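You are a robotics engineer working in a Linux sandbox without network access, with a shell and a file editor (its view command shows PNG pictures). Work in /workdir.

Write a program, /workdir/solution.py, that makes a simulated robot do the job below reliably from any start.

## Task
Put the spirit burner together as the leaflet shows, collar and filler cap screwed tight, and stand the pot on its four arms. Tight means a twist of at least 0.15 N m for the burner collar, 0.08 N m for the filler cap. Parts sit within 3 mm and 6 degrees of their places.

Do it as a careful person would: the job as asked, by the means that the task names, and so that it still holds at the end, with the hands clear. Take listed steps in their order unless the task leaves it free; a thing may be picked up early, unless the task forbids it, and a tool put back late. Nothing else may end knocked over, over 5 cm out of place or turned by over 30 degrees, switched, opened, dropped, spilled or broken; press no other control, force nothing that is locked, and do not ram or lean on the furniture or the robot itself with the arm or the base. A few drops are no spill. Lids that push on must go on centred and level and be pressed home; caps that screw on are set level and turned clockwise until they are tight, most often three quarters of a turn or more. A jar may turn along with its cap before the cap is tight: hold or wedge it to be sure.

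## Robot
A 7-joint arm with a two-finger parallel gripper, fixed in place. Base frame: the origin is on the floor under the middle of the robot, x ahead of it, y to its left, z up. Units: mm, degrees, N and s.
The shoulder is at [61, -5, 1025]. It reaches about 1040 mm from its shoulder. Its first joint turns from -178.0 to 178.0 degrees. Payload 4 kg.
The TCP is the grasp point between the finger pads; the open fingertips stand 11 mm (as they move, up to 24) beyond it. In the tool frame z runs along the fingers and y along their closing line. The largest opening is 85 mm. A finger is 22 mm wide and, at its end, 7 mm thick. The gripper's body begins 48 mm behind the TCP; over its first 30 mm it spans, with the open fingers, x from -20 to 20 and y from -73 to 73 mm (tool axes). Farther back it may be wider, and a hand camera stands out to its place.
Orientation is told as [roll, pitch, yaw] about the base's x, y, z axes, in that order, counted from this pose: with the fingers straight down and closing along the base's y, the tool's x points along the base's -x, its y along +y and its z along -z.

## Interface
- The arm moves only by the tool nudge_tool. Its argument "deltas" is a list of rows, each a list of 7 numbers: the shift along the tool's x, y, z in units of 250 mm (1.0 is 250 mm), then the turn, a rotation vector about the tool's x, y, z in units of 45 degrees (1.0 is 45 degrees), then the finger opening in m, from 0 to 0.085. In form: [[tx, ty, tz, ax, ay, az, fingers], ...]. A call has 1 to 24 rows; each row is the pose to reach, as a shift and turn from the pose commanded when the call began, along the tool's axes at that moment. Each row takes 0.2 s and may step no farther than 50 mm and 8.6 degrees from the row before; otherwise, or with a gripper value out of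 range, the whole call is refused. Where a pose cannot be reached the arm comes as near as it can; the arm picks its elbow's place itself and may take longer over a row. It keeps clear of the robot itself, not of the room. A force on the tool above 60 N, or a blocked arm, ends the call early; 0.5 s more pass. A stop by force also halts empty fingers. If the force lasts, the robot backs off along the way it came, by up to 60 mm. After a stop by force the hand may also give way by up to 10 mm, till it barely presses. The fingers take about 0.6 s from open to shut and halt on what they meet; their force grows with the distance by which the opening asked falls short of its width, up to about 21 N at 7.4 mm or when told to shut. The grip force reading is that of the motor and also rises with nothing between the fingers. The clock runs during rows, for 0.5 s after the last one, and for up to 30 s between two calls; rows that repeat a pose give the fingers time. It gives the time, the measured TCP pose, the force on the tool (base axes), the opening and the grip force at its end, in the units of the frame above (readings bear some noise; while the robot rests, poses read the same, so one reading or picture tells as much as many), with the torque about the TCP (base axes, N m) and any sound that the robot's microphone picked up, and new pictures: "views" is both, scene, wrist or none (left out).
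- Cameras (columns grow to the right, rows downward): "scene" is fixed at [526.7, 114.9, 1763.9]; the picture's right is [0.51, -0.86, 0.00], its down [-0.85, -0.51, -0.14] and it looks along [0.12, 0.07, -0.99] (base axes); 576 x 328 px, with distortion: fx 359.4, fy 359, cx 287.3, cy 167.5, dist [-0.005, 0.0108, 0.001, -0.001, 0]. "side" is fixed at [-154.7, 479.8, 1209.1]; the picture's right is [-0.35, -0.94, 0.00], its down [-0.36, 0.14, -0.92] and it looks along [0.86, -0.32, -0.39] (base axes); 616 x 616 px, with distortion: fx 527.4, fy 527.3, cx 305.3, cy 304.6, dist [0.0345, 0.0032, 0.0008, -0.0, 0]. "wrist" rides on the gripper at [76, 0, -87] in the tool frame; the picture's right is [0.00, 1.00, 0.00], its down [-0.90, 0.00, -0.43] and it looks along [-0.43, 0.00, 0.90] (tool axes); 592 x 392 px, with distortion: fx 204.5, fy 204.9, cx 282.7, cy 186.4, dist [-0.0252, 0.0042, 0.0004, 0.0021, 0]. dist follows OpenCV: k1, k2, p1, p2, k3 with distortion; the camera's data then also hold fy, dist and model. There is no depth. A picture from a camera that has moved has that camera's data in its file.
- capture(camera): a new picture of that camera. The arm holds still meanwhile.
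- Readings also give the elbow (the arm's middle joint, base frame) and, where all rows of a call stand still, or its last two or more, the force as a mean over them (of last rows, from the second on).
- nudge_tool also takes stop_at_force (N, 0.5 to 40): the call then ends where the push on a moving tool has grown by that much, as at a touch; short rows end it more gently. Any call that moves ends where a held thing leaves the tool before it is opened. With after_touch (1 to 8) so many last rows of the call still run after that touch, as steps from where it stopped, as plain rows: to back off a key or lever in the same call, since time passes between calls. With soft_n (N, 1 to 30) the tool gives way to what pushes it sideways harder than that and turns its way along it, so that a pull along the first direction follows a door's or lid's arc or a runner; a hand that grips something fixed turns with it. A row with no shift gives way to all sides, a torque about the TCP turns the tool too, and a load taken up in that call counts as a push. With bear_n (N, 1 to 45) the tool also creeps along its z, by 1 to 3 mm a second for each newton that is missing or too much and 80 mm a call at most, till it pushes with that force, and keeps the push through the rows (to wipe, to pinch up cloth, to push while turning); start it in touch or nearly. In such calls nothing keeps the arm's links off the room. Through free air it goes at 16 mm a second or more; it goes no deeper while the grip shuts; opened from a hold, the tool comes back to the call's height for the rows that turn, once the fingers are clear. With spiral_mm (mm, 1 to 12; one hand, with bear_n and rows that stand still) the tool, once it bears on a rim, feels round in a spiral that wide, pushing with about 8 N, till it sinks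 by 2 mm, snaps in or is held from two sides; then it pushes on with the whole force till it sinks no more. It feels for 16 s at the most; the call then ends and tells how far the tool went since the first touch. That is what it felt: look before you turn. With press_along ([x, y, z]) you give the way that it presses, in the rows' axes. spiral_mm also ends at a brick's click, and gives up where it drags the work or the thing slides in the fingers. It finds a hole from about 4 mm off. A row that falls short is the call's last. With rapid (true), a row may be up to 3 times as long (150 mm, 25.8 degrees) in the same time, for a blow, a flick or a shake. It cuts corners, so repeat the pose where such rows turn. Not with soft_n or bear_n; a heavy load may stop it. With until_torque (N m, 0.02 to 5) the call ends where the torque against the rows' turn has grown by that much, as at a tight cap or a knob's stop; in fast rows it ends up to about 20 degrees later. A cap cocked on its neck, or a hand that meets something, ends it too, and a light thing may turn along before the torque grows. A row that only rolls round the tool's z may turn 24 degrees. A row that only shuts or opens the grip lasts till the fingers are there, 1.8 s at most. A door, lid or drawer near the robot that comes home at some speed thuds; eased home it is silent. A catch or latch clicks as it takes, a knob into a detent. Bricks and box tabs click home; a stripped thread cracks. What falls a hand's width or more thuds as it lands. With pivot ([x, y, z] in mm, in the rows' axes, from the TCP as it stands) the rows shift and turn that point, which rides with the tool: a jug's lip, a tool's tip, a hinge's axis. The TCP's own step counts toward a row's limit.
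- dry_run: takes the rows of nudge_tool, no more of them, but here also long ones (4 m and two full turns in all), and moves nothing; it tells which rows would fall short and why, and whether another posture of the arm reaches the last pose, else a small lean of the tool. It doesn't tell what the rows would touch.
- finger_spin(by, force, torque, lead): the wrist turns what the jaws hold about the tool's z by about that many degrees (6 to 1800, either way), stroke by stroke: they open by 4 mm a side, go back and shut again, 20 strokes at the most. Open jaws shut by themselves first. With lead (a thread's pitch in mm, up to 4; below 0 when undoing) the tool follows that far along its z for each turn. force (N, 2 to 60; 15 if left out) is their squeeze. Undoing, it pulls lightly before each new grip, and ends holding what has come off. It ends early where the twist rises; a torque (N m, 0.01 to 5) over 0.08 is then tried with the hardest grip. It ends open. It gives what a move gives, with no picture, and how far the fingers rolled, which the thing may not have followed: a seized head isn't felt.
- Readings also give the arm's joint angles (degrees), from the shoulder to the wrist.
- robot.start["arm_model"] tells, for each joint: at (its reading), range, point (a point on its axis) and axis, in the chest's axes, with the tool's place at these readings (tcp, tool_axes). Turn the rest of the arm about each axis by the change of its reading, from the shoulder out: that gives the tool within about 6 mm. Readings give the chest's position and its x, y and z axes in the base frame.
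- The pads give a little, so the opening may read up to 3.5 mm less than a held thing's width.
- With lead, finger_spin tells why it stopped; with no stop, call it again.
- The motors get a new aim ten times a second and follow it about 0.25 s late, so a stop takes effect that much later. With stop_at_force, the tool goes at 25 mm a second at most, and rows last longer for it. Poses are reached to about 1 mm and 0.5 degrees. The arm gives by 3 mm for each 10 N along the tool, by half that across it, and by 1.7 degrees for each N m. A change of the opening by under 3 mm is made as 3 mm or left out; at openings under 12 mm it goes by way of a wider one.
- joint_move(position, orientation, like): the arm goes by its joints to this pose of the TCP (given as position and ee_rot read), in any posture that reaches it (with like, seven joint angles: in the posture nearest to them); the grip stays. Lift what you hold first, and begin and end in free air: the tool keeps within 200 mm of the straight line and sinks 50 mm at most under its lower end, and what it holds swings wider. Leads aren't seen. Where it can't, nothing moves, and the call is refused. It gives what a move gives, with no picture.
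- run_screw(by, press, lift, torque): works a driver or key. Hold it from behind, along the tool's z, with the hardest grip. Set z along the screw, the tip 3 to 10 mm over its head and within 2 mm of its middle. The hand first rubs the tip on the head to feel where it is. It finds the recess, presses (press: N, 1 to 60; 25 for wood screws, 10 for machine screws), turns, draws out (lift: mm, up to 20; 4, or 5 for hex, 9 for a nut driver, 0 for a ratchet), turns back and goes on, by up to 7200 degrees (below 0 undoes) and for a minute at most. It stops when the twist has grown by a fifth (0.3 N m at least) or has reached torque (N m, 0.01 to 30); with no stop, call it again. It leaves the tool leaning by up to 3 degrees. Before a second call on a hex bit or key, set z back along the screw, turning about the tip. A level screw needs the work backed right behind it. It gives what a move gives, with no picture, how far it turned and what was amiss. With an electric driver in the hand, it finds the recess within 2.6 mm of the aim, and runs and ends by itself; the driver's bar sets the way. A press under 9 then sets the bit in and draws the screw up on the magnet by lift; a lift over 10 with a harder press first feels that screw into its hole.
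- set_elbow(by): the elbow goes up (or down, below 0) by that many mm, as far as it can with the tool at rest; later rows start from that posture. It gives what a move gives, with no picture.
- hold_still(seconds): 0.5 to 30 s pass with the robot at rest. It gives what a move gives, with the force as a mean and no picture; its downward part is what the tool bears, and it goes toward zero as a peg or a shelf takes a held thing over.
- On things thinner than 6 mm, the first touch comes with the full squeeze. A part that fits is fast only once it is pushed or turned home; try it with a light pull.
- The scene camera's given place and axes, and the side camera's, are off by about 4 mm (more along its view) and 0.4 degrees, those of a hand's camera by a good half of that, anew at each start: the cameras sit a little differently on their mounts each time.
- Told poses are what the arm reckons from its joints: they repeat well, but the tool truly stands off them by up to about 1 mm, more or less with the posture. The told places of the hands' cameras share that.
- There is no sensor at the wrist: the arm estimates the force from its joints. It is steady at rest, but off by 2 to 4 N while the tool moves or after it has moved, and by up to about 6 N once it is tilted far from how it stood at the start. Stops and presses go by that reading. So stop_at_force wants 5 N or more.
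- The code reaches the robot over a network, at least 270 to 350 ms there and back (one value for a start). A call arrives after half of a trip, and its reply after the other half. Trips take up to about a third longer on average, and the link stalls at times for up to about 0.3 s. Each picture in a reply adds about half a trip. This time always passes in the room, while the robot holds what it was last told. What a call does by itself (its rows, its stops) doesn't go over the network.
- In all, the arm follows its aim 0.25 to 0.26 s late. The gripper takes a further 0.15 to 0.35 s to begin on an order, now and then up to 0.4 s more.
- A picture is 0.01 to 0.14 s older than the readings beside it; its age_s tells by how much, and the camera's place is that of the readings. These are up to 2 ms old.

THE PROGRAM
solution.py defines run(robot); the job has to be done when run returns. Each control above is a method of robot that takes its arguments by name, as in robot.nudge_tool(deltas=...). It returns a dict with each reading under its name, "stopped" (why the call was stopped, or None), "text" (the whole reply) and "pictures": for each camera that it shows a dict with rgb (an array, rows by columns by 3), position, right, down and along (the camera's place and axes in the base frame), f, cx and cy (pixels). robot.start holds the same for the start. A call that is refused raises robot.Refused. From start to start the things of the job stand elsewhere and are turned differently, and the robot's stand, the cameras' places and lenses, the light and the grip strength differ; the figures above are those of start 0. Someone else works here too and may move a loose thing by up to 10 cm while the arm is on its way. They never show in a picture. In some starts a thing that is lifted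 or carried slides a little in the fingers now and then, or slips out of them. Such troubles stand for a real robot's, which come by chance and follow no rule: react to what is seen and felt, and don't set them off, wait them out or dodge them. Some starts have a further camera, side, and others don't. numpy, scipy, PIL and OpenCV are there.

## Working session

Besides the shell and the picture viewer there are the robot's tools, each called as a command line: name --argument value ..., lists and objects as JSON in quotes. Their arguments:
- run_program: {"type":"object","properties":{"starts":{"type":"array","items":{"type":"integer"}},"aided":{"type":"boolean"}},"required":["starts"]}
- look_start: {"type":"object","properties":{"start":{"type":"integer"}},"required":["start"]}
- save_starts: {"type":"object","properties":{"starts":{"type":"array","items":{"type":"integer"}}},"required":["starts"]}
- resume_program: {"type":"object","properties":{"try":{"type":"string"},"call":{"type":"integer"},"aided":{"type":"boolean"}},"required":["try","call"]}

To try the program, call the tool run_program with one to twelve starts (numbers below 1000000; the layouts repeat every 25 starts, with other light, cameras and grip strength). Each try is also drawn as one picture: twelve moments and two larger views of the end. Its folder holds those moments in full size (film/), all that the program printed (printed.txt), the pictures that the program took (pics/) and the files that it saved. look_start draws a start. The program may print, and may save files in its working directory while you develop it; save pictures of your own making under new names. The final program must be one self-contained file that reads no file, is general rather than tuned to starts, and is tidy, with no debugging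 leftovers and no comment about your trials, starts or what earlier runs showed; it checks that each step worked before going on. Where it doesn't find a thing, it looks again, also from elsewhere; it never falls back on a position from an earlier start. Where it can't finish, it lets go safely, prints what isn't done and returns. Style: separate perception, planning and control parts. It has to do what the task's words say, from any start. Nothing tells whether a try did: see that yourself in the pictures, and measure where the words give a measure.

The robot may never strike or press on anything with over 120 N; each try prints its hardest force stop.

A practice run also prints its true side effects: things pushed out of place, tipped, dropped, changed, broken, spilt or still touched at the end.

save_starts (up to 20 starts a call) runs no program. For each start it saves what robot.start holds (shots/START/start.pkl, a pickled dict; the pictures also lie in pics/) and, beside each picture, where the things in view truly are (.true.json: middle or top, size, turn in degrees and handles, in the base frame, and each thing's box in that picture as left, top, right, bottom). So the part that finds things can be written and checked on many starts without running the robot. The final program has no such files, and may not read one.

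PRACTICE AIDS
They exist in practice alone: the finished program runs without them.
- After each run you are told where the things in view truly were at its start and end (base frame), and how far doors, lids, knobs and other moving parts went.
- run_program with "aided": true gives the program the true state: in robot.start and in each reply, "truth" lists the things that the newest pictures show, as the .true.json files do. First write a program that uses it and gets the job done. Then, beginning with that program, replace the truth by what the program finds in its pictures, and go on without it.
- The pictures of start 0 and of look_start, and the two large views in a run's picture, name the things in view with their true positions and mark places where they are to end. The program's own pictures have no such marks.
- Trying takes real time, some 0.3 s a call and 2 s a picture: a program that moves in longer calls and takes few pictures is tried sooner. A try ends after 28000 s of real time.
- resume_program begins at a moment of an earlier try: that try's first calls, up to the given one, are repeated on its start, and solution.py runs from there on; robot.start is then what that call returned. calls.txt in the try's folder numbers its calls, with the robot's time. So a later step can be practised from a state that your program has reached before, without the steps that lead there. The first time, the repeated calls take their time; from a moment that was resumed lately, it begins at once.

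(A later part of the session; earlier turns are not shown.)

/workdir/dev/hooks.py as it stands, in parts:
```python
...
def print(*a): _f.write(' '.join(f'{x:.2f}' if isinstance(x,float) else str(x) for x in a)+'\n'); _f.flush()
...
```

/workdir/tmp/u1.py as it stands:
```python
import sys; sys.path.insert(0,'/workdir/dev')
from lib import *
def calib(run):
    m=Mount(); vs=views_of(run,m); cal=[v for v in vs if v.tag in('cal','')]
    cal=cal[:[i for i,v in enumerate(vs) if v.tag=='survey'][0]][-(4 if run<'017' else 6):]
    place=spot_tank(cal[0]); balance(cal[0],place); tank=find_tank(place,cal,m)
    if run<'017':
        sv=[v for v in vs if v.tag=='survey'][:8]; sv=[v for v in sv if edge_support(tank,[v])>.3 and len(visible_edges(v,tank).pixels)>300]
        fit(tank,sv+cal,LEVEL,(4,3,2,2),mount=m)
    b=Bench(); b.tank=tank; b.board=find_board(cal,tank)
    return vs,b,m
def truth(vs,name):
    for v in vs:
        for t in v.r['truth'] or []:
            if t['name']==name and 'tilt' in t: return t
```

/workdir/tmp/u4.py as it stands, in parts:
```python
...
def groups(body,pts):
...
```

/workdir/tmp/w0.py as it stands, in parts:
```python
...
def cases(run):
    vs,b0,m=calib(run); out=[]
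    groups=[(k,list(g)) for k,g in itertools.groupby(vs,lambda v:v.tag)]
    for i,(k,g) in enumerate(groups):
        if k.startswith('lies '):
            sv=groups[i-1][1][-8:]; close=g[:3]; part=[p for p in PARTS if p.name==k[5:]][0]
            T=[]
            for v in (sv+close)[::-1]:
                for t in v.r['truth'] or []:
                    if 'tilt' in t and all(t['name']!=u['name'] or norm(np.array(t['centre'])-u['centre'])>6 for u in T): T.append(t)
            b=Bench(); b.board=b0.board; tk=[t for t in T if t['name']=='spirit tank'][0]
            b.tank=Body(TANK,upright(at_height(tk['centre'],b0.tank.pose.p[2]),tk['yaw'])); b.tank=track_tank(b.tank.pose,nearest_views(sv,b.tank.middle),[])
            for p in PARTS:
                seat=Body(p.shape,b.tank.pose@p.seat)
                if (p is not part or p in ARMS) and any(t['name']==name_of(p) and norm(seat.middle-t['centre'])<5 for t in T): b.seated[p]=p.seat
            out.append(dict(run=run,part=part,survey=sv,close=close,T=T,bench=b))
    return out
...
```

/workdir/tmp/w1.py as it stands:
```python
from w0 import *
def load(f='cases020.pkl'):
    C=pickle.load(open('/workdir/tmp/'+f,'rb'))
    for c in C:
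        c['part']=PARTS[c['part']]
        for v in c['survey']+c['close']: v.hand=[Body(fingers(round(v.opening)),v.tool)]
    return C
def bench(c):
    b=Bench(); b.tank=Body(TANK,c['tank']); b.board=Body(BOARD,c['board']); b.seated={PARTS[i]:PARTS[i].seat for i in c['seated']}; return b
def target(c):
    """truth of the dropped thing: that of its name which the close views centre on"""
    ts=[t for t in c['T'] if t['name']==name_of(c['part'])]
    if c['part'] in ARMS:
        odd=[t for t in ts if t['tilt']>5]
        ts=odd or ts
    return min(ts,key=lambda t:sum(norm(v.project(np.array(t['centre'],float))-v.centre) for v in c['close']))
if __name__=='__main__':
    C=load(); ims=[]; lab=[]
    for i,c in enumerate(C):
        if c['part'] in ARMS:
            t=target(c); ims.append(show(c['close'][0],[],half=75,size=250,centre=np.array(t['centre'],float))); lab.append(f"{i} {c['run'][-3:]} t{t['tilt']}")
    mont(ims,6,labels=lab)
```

View /workdir/tmp/a.png

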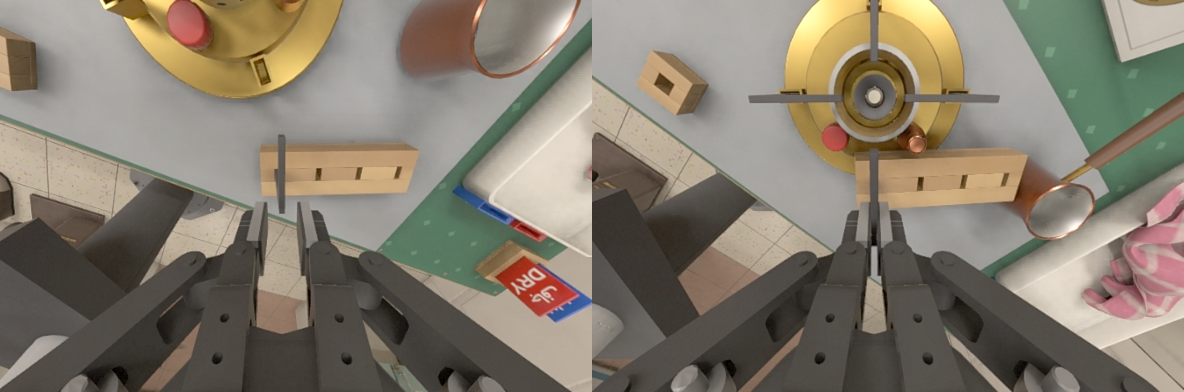

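```bash
cd /workdir/tmp; python3 - <<'E'
import pickle
L=pickle.load(open('/workdir/runs/020_start144/log.pkl','rb'))
for i,(t,r) in enumerate(L[18:34]):
    print(i+18,t,len(r['truth'] or []),[(q['centre'],q.get('tilt')) for q in r['truth'] or [] if q['name']=='wick tube'],any(q['name']=='spirit tank' for q in r['truth'] or []))
E
grep -n -A4 -m1 DROP ../runs/020_start144/log.txt | cut -c1-150
```

```text
18 pick wick tube 16 [([396.0, 247.0, 767.0], 0)] True
19 lift wick tube 16 [([395.0, 247.0, 797.0], 1)] True
20 survey 16 [([512.0, 264.0, 762.0], 0)] True
21 survey 16 [([512.0, 264.0, 762.0], 0)] True
22 survey 16 [([512.0, 264.0, 762.0], 0)] True
23 survey 16 [([512.0, 264.0, 762.0], 0)] True
24 survey 16 [([512.0, 264.0, 762.0], 0)] True
25 survey 16 [([512.0, 264.0, 762.0], 0)] True
26 survey 16 [([512.0, 264.0, 762.0], 0)] True
27 survey 16 [([512.0, 264.0, 762.0], 0)] True
28 lies wick tube 16 [([512.0, 264.0, 762.0], 0)] True
29 lies wick tube 16 [([512.0, 264.0, 762.0], 0)] True
30 lies wick tube 16 [([512.0, 264.0, 762.0], 0)] True
31 locate wick tube 16 [([512.0, 264.0, 762.0], 0)] True
32 locate wick tube 16 [([512.0, 264.0, 762.0], 0)] True
33 locate wick tube 16 [([512.0, 264.0, 762.0], 0)] True
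34:DROP wick tube 5 9 [-98.4   63.77  90.71]
35-wick tube: dropped
36-===== wick tube
37-  #25 87s nudge 2  [511.8, 263.5, 886.2] [-0.2, -0.3, -54.5] F [0.63, 0.64, 0.04] [-0.14, 0.21, -0.14] w 27.60 0.00 [14, 41, -28, 83, 21, 62, 79]  
38-  #26 90s nudge 10  [669.4, -97.3, 949.3] [0.0, -0.2, -110.1] F [-0.2, -1.6, 2.0] [0.19, -0.03, -0.05] w 85.30 0.20 [-15, 48, -14, 52, 11, 81, 73] 
```

```bash
cd /workdir/tmp; python3 - <<'E'
s=open('w0.py').read()
s=s.replace("tk=[t for t in T if t['name']=='spirit tank'][0]","tk=[t for _,gg in groups[:i+1] for v in gg for t in v.r['truth'] or [] if t['name']=='spirit tank'][-1]")
open('w0.py','w').write(s)
E
python3 w0.py && python3 w1.py
```

```text
58
```

View /workdir/tmp/a.png

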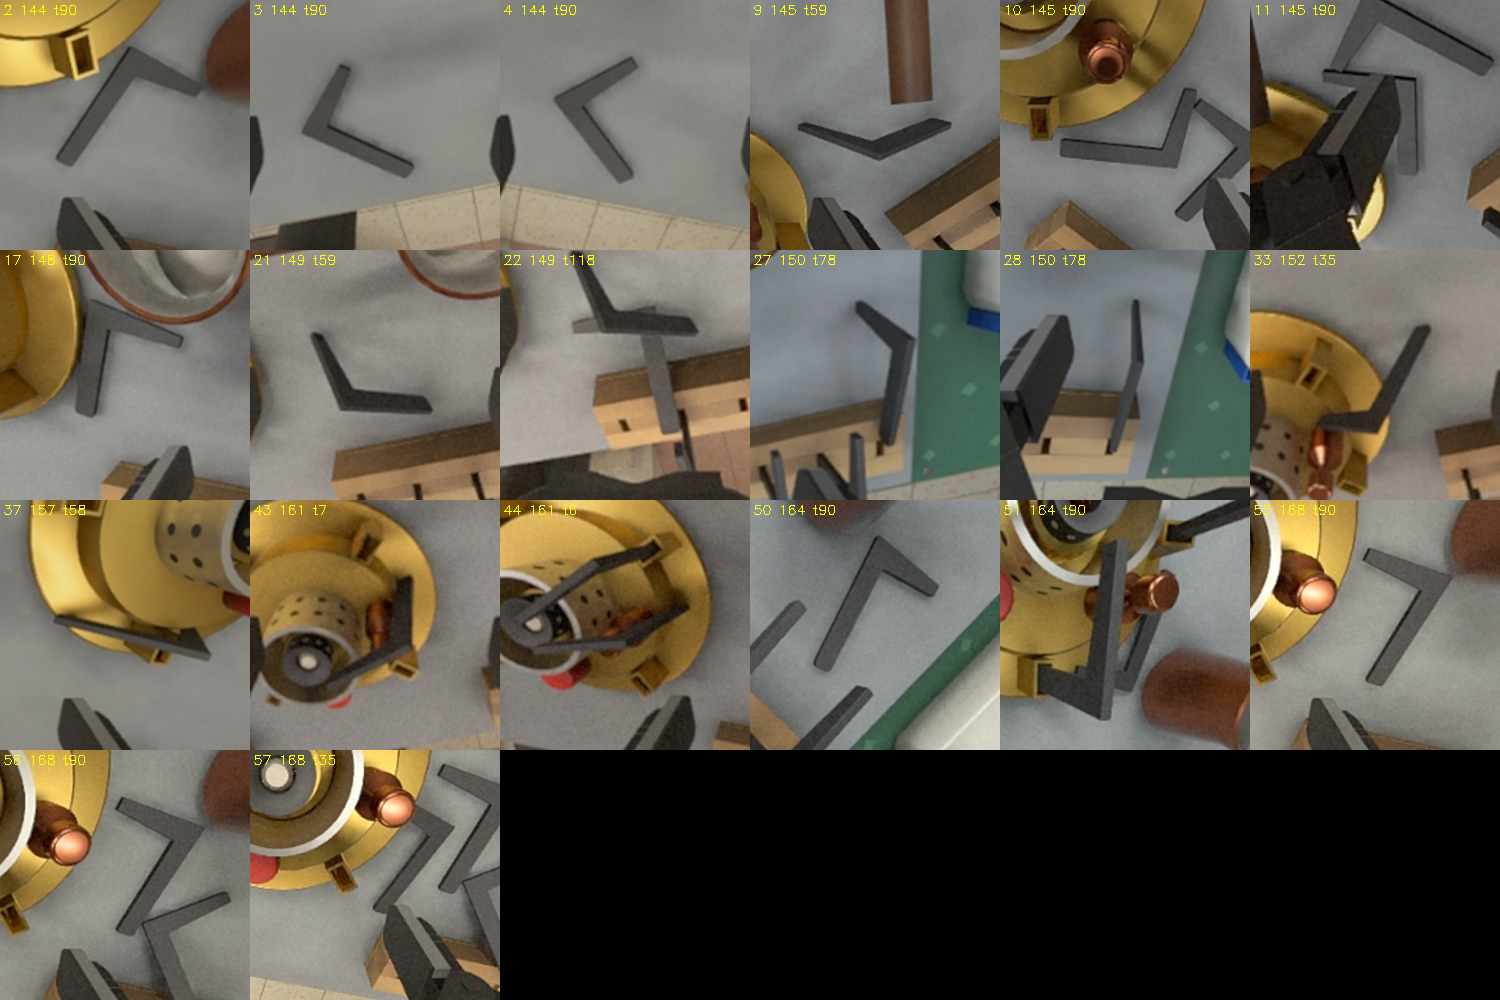

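```bash
cd /workdir; f(){ grep -v '^  #' runs/020_start$1/log.txt | sed -n "/$2/,\$p" | grep -vE 'tank moved|still|hand truth|holder|=====|stock|down' | tr -s ' ' | sed 's/\b0\././g; s/pot arm /arm/; s/\[ /[/' | cut -c1-95 | uniq -c | sed 's/^ *1 //' | head -$3 | tr '\n' ';'; echo; echo; }; f 148 'LIES pot arm' 30; f 145 'LIES pot arm 2' 34; f 144 'LIES pot arm 1' 44
```

```text
LIES arm2 [106.13 -25.96 2.46] 90 err [-.5 -.3 -.6] tilt 90/90; FOUND arm3 err [.2 .6 . ] tilt 3/3 1.00 .77; grip seat [. . 77.] 180.00 4 18; SITS [.72 .84 -.36] 2.09 .80; FOUND arm4 err [-.2 -.1 -.6] tilt 3/3 1.00 .79; grip seat [. . 77.] 180.00 4 18; SITS [-.69 .64 -.44] 2.01 .74; FOUND arm2 err [-.7 -.2 -.6] tilt 90/90 .59 .75; grip board [. 37.5 13.38] 90.00 75 89;     11 arm2: the robot refused: .089 is not a number from 0 to .085;STUCK the arm2 could not be put in its place;real 3132;

LIES arm2 [141.7 -15.98 2.18] 90 err [-27.7 28.2 -.3] tilt 3/3 !!!; FOUND arm2 err [-26.4 27.7 -.2] tilt 2/3 !!! 1.00 .22; FOUND arm2 err [-2.3 -54.7 -.1] tilt 1/3 !!! 1.00 .14; FOUND arm2 err [-3.7 16.6 -.3] tilt 90/90 !!! .51 .48;arm2: there is no room to grip it; FOUND arm2 err [24.1 -81.8 -.5] tilt 2/3 !!! 1.00 .18; FOUND arm2 err [-2.4 -54.2 . ] tilt 0/3 !!! 1.00 .15; FOUND arm2 err [-.3 .3 -.3] tilt 90/90 .53 .85; grip board [-10.22 37.5 13.71] 90.00 75 89;arm2: the robot refused: .089 is not a number from 0 to .085;     10 arm3: the robot refused: .089 is not a number from 0 to .085;STUCK the arm3 could not be put in its place; FOUND arm4 err [-.1 .9 . ] tilt 3/3 1.00 .84; grip seat [. . 77.] 180.00 4 18;DROP arm4 2 10 [155.28 -116.24 113.05];arm4: dropped;LIES arm4 [141.7 -15.98 2.18] 90 err [-.7 -.2 -.5] tilt 4/3; FOUND arm2 err [-27. 27. -.3] tilt 2/3 !!! 1.00 .22; FOUND arm2 err [-2.6 -55.3 -.1] tilt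 0/3 !!! 1.00 .15; FOUND arm2 err [-1.9 -56.2 -.1] tilt 1/3 !!! 1.00 .19; FOUND arm2 err [-27.9 28.7 -.5] tilt 2/3 !!! 1.00 .14; FOUND arm2 err [-2.6 -55.2 -.2] tilt 0/3 !!! 1.00 .13;STUCK the arm2 was not found;real 4024;

LIES arm1 [-67.81 -108.18 2.56] 90 err [-29. 28. -.6] tilt 3/3 !!!; FOUND arm1 err [-28.8 29.2 -.5] tilt 2/3 !!! 1.00 .10; FOUND arm1 err [-. -.2 -.7] tilt 90/90 .55 .85; grip board [-35.65 . 35.36] 105.00 12 26; FOUND arm2 err [-.6 -.9 -1.1] tilt 4/3 1.00 .75; grip seat [. . 77.] 180.00 4 18;DROP arm2 2 11 [-151.59 -249.33 113.17];arm2: dropped;LIES arm2 [-171.73 -28.42 2.56] 90 err [.1 .5 -.6] tilt 3/3; FOUND arm2 err [.1 . -1.1] tilt 4/3 1.00 .78; grip seat [. . 77.] 180.00 4 18; SITS [1.07 -.76 -.79] 2.11 .83; FOUND arm3 err [.1 -.1 -.8] tilt 3/3 1.00 .78; grip seat [. . 77.] 180.00 4 18; SITS [1.13 .75 -.54] 2.01 .79; FOUND arm4 err [-. -.5 -.9] tilt 3/3 1.00 .79; grip seat [-8.77 . 76.39] 172.00 4 18;DROP arm4 1 21 [-160.95 -174.4 74.95];arm4: dropped;LIES arm4 [-171.46 -28.44 2.56] 90 err [-28. 27.5 -.6] tilt 4/4 !!!; FOUND arm1 err [-1. .5 -1.1] tilt 4/4 1.00 .71; grip seat [8.77 . 76.39] 172.00 4 18; SITS [-.67 -1.11 -.52] 1.48 .68; FOUND arm4 err [83. -65.9 39.3] tilt 4/90 !!! 1.00 .09; FOUND arm4 err [107.6 -148. 39.4] tilt 0/90 !!! 1.00 .10; FOUND arm4 err [136.5 -120. 38.9] tilt 0/90 !!! 1.00 .20; FOUND arm4 err [81.2 -65.2 39.4] tilt 3/90 !!! 1.00 .11; FOUND arm4 err [108.9 -148.5 39.3] tilt 1/90 !!! 1.00 .12;STUCK the arm4 was not found;real 3714;
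```

```bash
cd /workdir && ls . src dev tmp | head -120 && wc -l src/* && cat src/1_geometry.py src/2_catalogue.py
```

```text
.:
__pycache__
dev
pics
runs
shots
solution.py
src
start0
tmp

dev:
build.sh
e1.py
e2.py
e3.py
e4.py
e5.py
e6.py
e7.py
e8.py
e9.py
ed.py
ev.sh
fit0.py
hooks.py
l.sh
lg.sh
lg2.sh
lib.py
m2.py
m3.py
m4.py
m5.py
m6.py
meas.py
s.sh
x0.py
x1.py

src:
1_geometry.py
2_catalogue.py
3_views.py
4_finding.py
5_planning.py
7_control.py
8_job.py

tmp:
a.png
a.txt
all.py
b.png
b.txt
bench22.pkl
bench4.pkl
built.py
cal8.pkl
cam.py
cases020.pkl
ed1.py
ed10.py
ed11.py
ed12.py
ed13.py
ed14.py
ed15.py
ed16.py
ed17.py
ed2.py
ed3.py
ed4.py
ed5.py
ed6.py
ed7.py
ed8.py
ed9.py
g.py
hand.pkl
hs.py
lg.py
mont.py
mounts.pkl
o1
o1.txt
o2
o2.txt
pv.pkl
scenes.png
sides.png
t1.py
t10.py
t2.py
t3.py
t4.py
t5.py
t6.py
t7.py
t8.py
t9.py
tab.py
u1.py
u10.py
u11.py
u12.py
u13.py
u14.py
u15.py
u16.py
u17.py
u18.py
u19.py
u2.py
u20.py
u21.py
u22.py
u23.py
u24.py
  274 src/1_geometry.py
  172 src/2_catalogue.py
  194 src/3_views.py
  324 src/4_finding.py
  407 src/5_planning.py
   91 src/7_control.py
  401 src/8_job.py
 1863 total
"""Puts the spirit burner together and stands the pot on it.

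Parts: geometry, catalogue (what the things look like), perception, planning, control and the job.
Units are mm, degrees, N and N m; places are in the robot's base frame unless said otherwise.
"""
import collections
import contextlib
import functools
import itertools
from dataclasses import dataclass, field, replace

import cv2
import numpy as np
from scipy.spatial.transform import Rotation

# ======================================================================================
# Geometry
# ======================================================================================

X, Y, Z = np.eye(3)


def turn(vector):
    """The rotation matrix of a rotation vector."""
    return cv2.Rodrigues(np.radians(np.asarray(vector, float)))[0]


def turn_vector(matrix):
    return Rotation.from_matrix(matrix).as_rotvec(degrees=True)


def turn_between(a, b):
    """The rotation vector of the shortest turn from direction a to direction b."""
    axis = np.cross(a, b)
    if norm(axis) < 1e-9:
        return np.zeros(3) if a @ b > 0 else 180 * unit(np.cross(a, X if abs(a[0]) < 0.9 else Y))
    return unit(axis) * angle_between(a, b)


def angle_between(a, b):
    return np.degrees(np.arctan2(norm(np.cross(a, b)), a @ b))


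def norm(vectors):
    return np.linalg.norm(vectors, axis=-1)


def unit(vectors):
    return vectors / np.maximum(norm(vectors), 1e-12)[..., None]


def wrap(angle):
    return (angle + 180) % 360 - 180


def bearing(vector):
    return np.degrees(np.arctan2(vector[1], vector[0]))


def direction(angle):
    return np.array([np.cos(np.radians(angle)), np.sin(np.radians(angle)), 0])


def at_height(point, z):
    return np.array([point[0], point[1], z], float)


class Pose:
    """A rigid placement: position p and rotation matrix R."""

    def __init__(self, p=(0, 0, 0), R=np.eye(3)):
        self.p = np.array(p, float)
        self.R = R

    def __matmul__(self, other):
        return Pose(self.p + self.R @ other.p, self.R @ other.R)

    def inverse(self):
        return Pose(-self.p @ self.R, self.R.T)

    def shifted(self, shift):
        return Pose(self.p + shift, self.R)

    def turned(self, vector, centre):
        matrix = turn(vector)
        return Pose(centre + matrix @ (self.p - centre), matrix @ self.R)

    def to_outer(self, points):
        return np.asarray(points) @ self.R.T + self.p

    def to_inner(self, points):
        return (np.asarray(points) - self.p) @ self.R

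    @property
    def axis(self):
        return self.R[:, 2]

    @property
    def yaw(self):
        return bearing(self.R[:, 0])

    @property
    def tilt(self):
        return angle_between(self.axis, Z)


def upright(p, yaw=0):
    return Pose(p, turn(Z * yaw))


def along(start, end, spacing):
    """Evenly spread points between two ends."""
    count = int(np.clip(norm(end - start) / spacing, 2, 60))
    return start + (np.arange(count)[:, None] + 0.5) / count * (end - start)


class Lathe:
    """A turned solid. The (radius, height) profile runs up its outside and down its bore."""

    def __init__(self, profile, smooth=(), pose=Pose()):
        self.pose = pose
        profile = np.array(profile, float)
        walls = np.c_[profile[:-1], profile[1:]]
        level = walls[:, 1] == walls[:, 3]
        self.flats, self.walls = walls[level], walls[~level]
        self.outer_walls = self.walls[self.walls[:, 3] > self.walls[:, 1]]
        points, tangents, corners = [], [], []
        for index, (r, z) in enumerate(profile):
            angles = np.linspace(0, 2 * np.pi, int(np.clip(3 * r, 24, 140)), endpoint=False)
            circle = np.c_[np.cos(angles), np.sin(angles), 0 * angles]
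            corners.append(circle * r + Z * z)
            if r > 0 and index not in smooth:
                points.append(corners[-1])
                tangents.append(np.cross(Z, circle))
        self.rims = np.vstack(points), np.vstack(tangents)
        self.corners = np.vstack(corners)

    def edges(self, eye):
        """Points and tangents of the rims, and of the outline as seen from the eye."""
        points, tangents = [self.rims[0]], [self.rims[1]]
        for r0, z0, r1, z1 in self.outer_walls:
            cosine = (r0 + (r1 - r0) / (z1 - z0) * (eye[2] - z0)) / max(norm(eye[:2]), 1e-6)
            if z1 - z0 > 2.5 and abs(cosine) < 1:
                for side in (-1, 1):
                    out = direction(bearing(eye) + side * np.degrees(np.arccos(cosine)))
                    start, end = out * r0 + Z * z0, out * r1 + Z * z1
                    points.append(along(start, end, 1.5))
                    tangents.append(np.tile(unit(end - start), (len(points[-1]), 1)))
        return np.vstack(points), np.vstack(tangents)

    def depth(self, eye, rays):
        """How far each ray runs before it meets the solid."""
        dx, dy, dz = rays.T[:, :, None]
        with np.errstate(all="ignore"):
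            r0, z0, r1, _ = self.flats.T
            t = (z0 - eye[2]) / dz
            r = np.hypot(eye[0] + t * dx, eye[1] + t * dy)
            hits = [np.where(((r - r0) * (r - r1) <= 0) & (t > 0), t, np.inf)]
            r0, z0, r1, z1 = self.walls.T
            slope = (r1 - r0) / (z1 - z0)
            radius = r0 + slope * (eye[2] - z0)
            a = dx ** 2 + dy ** 2 - (slope * dz) ** 2
            b = eye[0] * dx + eye[1] * dy - radius * slope * dz
            root = np.sqrt(b * b - a * (eye[:2] @ eye[:2] - radius ** 2) - 1e-4)
            for t in ((-b - root) / a, (-b + root) / a):
                z = eye[2] + t * dz
                hits.append(np.where(((z - z0) * (z - z1) <= 0) & (t > 0), t, np.inf))
        return np.hstack(hits).min(1)

    def distance(self, points):
        """Signed distance to the solid, its bore counting as filled."""
        r, z = norm(points[:, :2])[:, None], points[:, 2:]
        r0, z0, r1, z1 = self.outer_walls.T
        out = r - r0 - (r1 - r0) * np.clip((z - z0) / (z1 - z0), 0, 1)
        beyond = np.maximum(z0 - z, z - z1)
        return np.where((out > 0) & (beyond > 0), np.hypot(out, beyond), np.maximum(out, beyond)).min(1)


class Prism:
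    """A convex (x, z) outline drawn out along y. One that is not solid is a mere drawing."""

    def __init__(self, outline, half_width, pose=Pose(), solid=True):
        self.pose, self.solid = pose, solid
        outline = cv2.convexHull(np.array(outline, np.float32))[:, 0].astype(float)
        ring = np.insert(outline, 1, 0, axis=1)
        sides = np.roll(ring, -1, 0) - ring
        normals = unit(np.cross(Y, sides))
        self.normals = np.vstack([normals, Y, -Y])
        self.offsets = np.r_[(normals * ring).sum(1), half_width, half_width]
        half = Y * half_width
        self.corners = np.vstack([ring - half, ring + half])
        self.lines = [line for a, b in zip(ring, ring + sides)
                      for line in ((a - half, b - half), (a + half, b + half), (a - half, a + half))]

    def rims(self):
        points = [along(start, end, 2) for start, end in self.lines]
        return np.vstack(points), np.vstack([np.tile(unit(p[1] - p[0]), (len(p), 1)) for p in points])

    def edges(self, eye):
        return self.rims

    def depth(self, eye, rays):
        slopes = rays @ self.normals.T
        with np.errstate(all="ignore"):
            t = (self.offsets - 0.02 - self.normals @ eye) / slopes
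        enter = np.where(slopes < 0, t, -np.inf).max(1)
        leave = np.where(slopes >= 0, t, np.inf).min(1)
        return np.where(self.solid & (enter < leave) & (enter > 0), enter, np.inf)

    def distance(self, points):
        return (points @ self.normals.T - self.offsets).max(1)


def block(x0, x1, half_width, z0, z1, pose=Pose(), solid=True):
    return Prism([(x0, z0), (x1, z0), (x1, z1), (x0, z1)], half_width, pose, solid)


class Shape:
    """Some solids that together make one thing."""

    def __init__(self, *solids):
        self.solids = solids
        self.corners = np.vstack([s.pose.to_outer(s.corners) for s in solids])
        self.middle = (self.corners.min(0) + self.corners.max(0)) / 2
        self.radius = norm(self.corners - self.middle).max()
        self.heart = (solids[0].corners.min(0) + solids[0].corners.max(0)) / 2

    def skin(self):
        """Points spread over the shape."""
        return np.vstack([self.edges(1000 * side)[0][::3] for side in (X, Y)])

    def edges(self, eye):
        found = [(s.pose, *s.edges(s.pose.to_inner(eye))) for s in self.solids]
        return (np.vstack([pose.to_outer(points) for pose, points, _ in found]),
                np.vstack([tangents @ pose.R.T for pose, _, tangents in found]))

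    def depth(self, eye, rays):
        return np.min([s.depth(s.pose.to_inner(eye), rays @ s.pose.R) for s in self.solids], axis=0)

    def distance(self, points):
        return np.min([s.distance(s.pose.to_inner(points)) for s in self.solids], axis=0)


@dataclass(eq=False)
class Body:
    """A shape at a pose."""
    shape: Shape
    pose: Pose

    @property
    def middle(self):
        return self.pose.to_outer(self.shape.middle)

    @property
    def corners(self):
        return self.pose.to_outer(self.shape.corners)

    def hides(self, eye, points):
        """Which of the points lie behind this body as seen from the eye."""
        eye, points = self.pose.to_inner(eye), self.pose.to_inner(points)
        lengths, rays = norm(points - eye), unit(points - eye)
        hidden = norm(np.cross(rays, self.shape.middle - eye)) < self.shape.radius
        if hidden.any():
            hidden[hidden] = self.shape.depth(eye, rays[hidden]) < lengths[hidden] - 0.4
        return hidden

    def gap(self, points, limit):
        """The least distance from the points to this body, up to a limit."""
        near = points[norm(points - self.middle) < self.shape.radius + limit]
        return min(limit, self.shape.distance(self.pose.to_inner(near)).min()) if len(near) else limit


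# ======================================================================================
# Catalogue: the things of the job and the robot's hand. Each thing's origin is at its foot.
# ======================================================================================

PEG = np.array([43.0, 0, 0])
FILLER = np.array([0, -43.0, 0])
SOCKET_BEARINGS = (45, 135, 225, 315)
SOCKET_RADIUS = 66.0
BOARD_HALF = np.array([270.0, 150.0])
BOARD_THICKNESS = 12.0
TANK_RADIUS = 81.2
THREAD_LEAD = 1.5
THREAD_DEPTH = 4.4

TANK = Shape(
    Lathe([(82, 0), (TANK_RADIUS, 7.2), (55, 2), (55, 31), (54, 32), (25.4, 32.4), (23.4, 37), (10.4, 37),
           (9.7, 47.7), (7.4, 47.9), (7.4, 10), (0, 10)], smooth=(0, 3, 10)),
    Lathe([(5.8, 32), (5.2, 43), (3.4, 43.2), (0, 43.2)], pose=Pose(FILLER)),
    Lathe([(6.5, 32), (6.5, 41), (5.1, 46), (0, 46)], smooth=(1,), pose=Pose(PEG)),
    *[block(56.6, 75.3, 5.3, 2, 36, upright((0, 0, 0), b)) for b in SOCKET_BEARINGS],
    *[block(58.5, 73.5, 3.5, 10, 36, upright((0, 0, 0), b), solid=False) for b in SOCKET_BEARINGS])
WICK = Shape(Lathe([(0, 0), (6, 0), (6, 42), (5.3, 42), (5.3, 49), (4.3, 50), (0, 50)], smooth=(4,)))
SEAL = Shape(Lathe([(6.5, 0), (10.5, 0), (10.5, 4), (6.5, 4), (6.5, 0)], smooth=(4,)))
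COLLAR = Shape(Lathe([(11, 0), (16, 0), (16, 18), (6.4, 18), (6.4, 14), (11, 14), (11, 0)], smooth=(5, 6)))
CROWN = Shape(Lathe([(6.6, 0), (13.4, 0), (13.5, 13), (6.6, 9), (6.6, 0)], smooth=(4,)))
CAP = Shape(Lathe([(6.5, 0), (10.5, 0), (10.5, 19), (10, 19.6), (0, 19.6)], smooth=(2,)))
GUARD = Shape(Lathe([(0, 0), (29, 0), (29, 38), (25.8, 38), (25.8, 0.1), (0, 0.1)], smooth=(4,)))
SNUFFER = Shape(Lathe([(8.5, 0), (10.2, 0), (10.2, 18), (3.5, 27), (3.5, 30), (6.6, 30), (6.6, 38), (5.5, 40),
                       (0, 40)], smooth=(3, 4, 6)))
POT_ARM = Shape(block(-5.9, 5.9, 1.9, 0, 63.5), Prism([(-5.9, 63.5), (5.9, 63.5), (45.9, 68.7), (45.9, 75), (-5.9, 75)], 1.9))
POT = Shape(
    Lathe([(0, 0), (29.5, 0), (31, 4), (24.7, 47.5), (26.3, 64), (27.8, 66), (25.5, 66.2), (23.7, 47.5), (29, 2), (0, 2)],
          smooth=(1, 3, 4, 7, 8)),
    Lathe([(2.9, 0), (2.9, 21), (5.8, 21), (5.8, 82), (0, 82)], smooth=(0,), pose=Pose((24, 0, 49.8), turn(Y * 70.8))))
POT_MOUTH = Shape(Lathe([(0, 66), (25.5, 66), (25.5, 66.3), (0, 66.3)]))
WICK_BLOCK = Shape(block(-18, 18, 18, 0, 20))
RACK = Shape(block(-72, 72, 22, 0, 25))
BOARD = Shape(block(-BOARD_HALF[0], BOARD_HALF[0], BOARD_HALF[1], -BOARD_THICKNESS, 0))


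def likely(*margins):
    return np.clip(0.5 + np.min(margins, axis=0) / 0.15, 0, 1)


# How well a pixel fits a colour, from its redness r, yellowness y and brightness v: logarithms, 0 for the board.
COLOURS = {
    "red": lambda r, y, v: likely(r - 0.42, 0.25 * r + 0.1 - y),
    "copper": lambda r, y, v: likely(r - 0.35 * y - 0.2, y - 0.25 * r - 0.06),
    "brass": lambda r, y, v: likely(y - r - 0.28, r + 0.1),
    "wood": lambda r, y, v: likely(r - 0.1, 0.42 - r, y - 0.15, 0.28 + r - y),
    "grey": lambda r, y, v: likely(0.12 - abs(r), 0.15 - abs(y), v + 0.6, 0.35 - v),
    "dark": lambda r, y, v: likely(0.17 - abs(r), 0.22 - abs(y), (-0.36 - v) / 2),
    "steel": lambda r, y, v: likely(0.17 - abs(r), 0.25 - abs(y), (abs(v) - 0.25) / 2),
}


def attitudes(*tilts, about=Y):
    """Rotations that tilt a thing and then turn it round the vertical, from pairs of a tilt and a count."""
    return [turn(Z * 360 * k / count) @ turn(about * tilt) for tilt, count in tilts for k in range(count)]


ANY_TILT = attitudes((0, 1), (30, 8), (60, 12), (92, 16), (120, 12), (150, 8), (180, 1))


@dataclass(eq=False)
class Hold:
    """A way to grip a part: the pads press on a line through a centre, from any of some closing directions."""
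    closings: list
    line: np.ndarray
    centre: np.ndarray
    length: float
    width: float
    depth: float
    plate: bool = False


def by_side(low, high, tips, width, closings=range(0, 360, 15)):
    """A hold on the side between two heights, best with the fingertips at a third."""
    middle = (low + high) / 2
    return Hold([direction(c) for c in closings], Z, Z * middle, high - low, width, middle - tips)


def by_ends(height, diameter):
    return Hold([Z, -Z], -X, Z * height / 2, diameter, height, diameter / 4)


@dataclass(eq=False)
class Thing:
    """A loose thing. A part has a seat in the tank's frame; on its way down it may catch at two heights, its rims.
    It topples from the tilt tipping; a part without one stands only in a holder."""
    name: str
    shape: Shape
    colour: str
    holds: tuple = ()
    seat: Pose = None
    rims: tuple = ()
    torque: float = 0
    keyed: bool = False
    reversible: bool = False
    tipping: float = 0
    blank: Shape = None
    attitudes: list = field(default_factory=lambda: ANY_TILT)


TUBE = Thing("wick tube", WICK, "steel", (by_side(22, 42, 35.5, 12), by_ends(50, 12)), Pose(Z * 14), (48, 48))
ARMS = [Thing(f"pot arm {number}", POT_ARM, "dark",
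              (by_side(51, 75, 53, 4, (90, 270)), Hold([X, -X], Z, Z * 48, 20, 12, 8, plate=True),
               Hold([X, -X], Z, X * 20 + Z * 72, 6, 51.8, 10, plate=True), Hold([Z, -Z], X, Z * 37.5, 12, 75, 6, plate=True)),
              upright(direction(socket) * SOCKET_RADIUS + Z * 14, socket + 180), (36, 36), keyed=True,
              attitudes=attitudes((90, 24), (-90, 24), about=X))
        for number, socket in enumerate(SOCKET_BEARINGS, 1)]
PARTS = [
    TUBE,
    Thing("fibre seal", SEAL, "red", (by_side(0, 4, 0.8, 21),), Pose(Z * 48), (64, 56), reversible=True, tipping=79),
    Thing("burner collar", COLLAR, "brass", (by_side(0, 18, 7, 31.5), by_ends(18, 32)), Pose(Z * 38), (64, 48),
          torque=0.24, tipping=60),
    Thing("flame crown", CROWN, "dark", (by_side(0, 13, 3, 27), by_ends(13, 26)), Pose(Z * 56), (64, 64), tipping=60),
    Thing("filler cap", CAP, "red", (by_side(0, 19.6, 8, 21), by_ends(19.6, 21)), Pose(FILLER + Z * 32.6), (44, 43),
          torque=0.14, tipping=46),
    Thing("wind guard", GUARD, "steel", (by_side(10, 38, 24, 58), by_ends(38, 58)), Pose(Z * 32), (70, 37),
          reversible=True, tipping=55),
    Thing("copper snuffer", SNUFFER, "copper", (by_side(0, 18, 8, 21), by_ends(40, 12)), Pose(PEG + Z * 32), (47, 46),
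          tipping=30),
    *ARMS,
    Thing("pot", POT, "copper", (by_side(34, 66, 34, 55), by_side(62, 66, 56, 55)), Pose(Z * 88), (96, 96),
          keyed=True, tipping=40, blank=POT_MOUTH,
          attitudes=attitudes((0, 72)) + attitudes((95, 30), (-95, 30), about=X)),
]
# Each holder with the parts that it may hold, and its slots.
HOLDERS = {
    Thing("arm rack", RACK, "wood", rims=(25, 25), keyed=True, attitudes=attitudes((0, 36))[:18]):
        (ARMS, [[upright((x, 0, 5), yaw) @ Pose(R=turn(Y * 2)) for yaw in (90, -90)] for x in (-57, -19, 19, 57)]),
    Thing("wick block", WICK_BLOCK, "wood", rims=(20, 20), keyed=True, attitudes=attitudes((0, 24))[:6]):
        ([TUBE], [[Pose(Z * 5)]]),
}

FULL_OPENING = 85.0
PAD_HALF_WIDTH = 11.0
PAD_LENGTH = 37.5
UPPER_ARM, FOREARM, WRIST_LENGTH = 420.8, 314.4, 309.5
SHOULDER = np.array([60.0, 0, 1025])
CAMERA_MOUNT = Pose((75.7, 0, -87), turn(Y * -25.53) @ turn(Z * 90))
FINGER_FRAMES = [upright((0, 0, 0), side) for side in (90, -90)]
HAND_BODY = (
    block(35, 80, 46, -172, -143), block(-55, -30, 17, -127, -88),
    Prism([(66, -88), (88, -78), (98, -103), (76, -115), (35, -128), (35, -118)], 14),
    Lathe([(0, -355), *[(46, z) for z in range(-355, -190, 20)], (42, -170), (38, -140), (38, -110), (0, -110)]))


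def tip_reach(opening):
    """How far the fingertips stand beyond the TCP."""
    return np.interp(opening, (0, 12, 21, 32, 45, 60, 72, 85), (24, 24, 23.8, 23.1, 21.5, 18.6, 15.5, 11.1))


def pads(opening):
    tip = tip_reach(opening)
    half = [(PAD_HALF_WIDTH, tip - PAD_LENGTH), (PAD_HALF_WIDTH, tip - 3.7), (PAD_HALF_WIDTH - 2.5, tip)]
    outline = [(side * x, z) for x, z in half for side in (1, -1)]
    return [Prism(outline, 3.35, Pose(Y * side * (opening / 2 + 3.45))) for side in (1, -1)]


@functools.cache
def fingers(opening):
    """The pads, the links that carry them and the palm."""
    tip, y = tip_reach(opening), opening / 2
    links = [([(y + 7, tip - 4), (y + 12, tip - 7), (y + 14, tip - 36), (y + 7, tip - 38)], 8),
             ([(y + 2, tip - 39), (y + 14, tip - 32), (y + 32, tip - 46), (69, -66), (69, -96), (y + 2, tip - 50)], 14),
             ([(y + 2, tip - 40), (y + 12, tip - 37), (y + 15, tip - 46), (19, -82), (6, -74)], 20)]
    return Shape(*pads(opening), *[Prism(*link, frame) for link in links for frame in FINGER_FRAMES],
                 block(-34, 34, 42, -105, -64))
```

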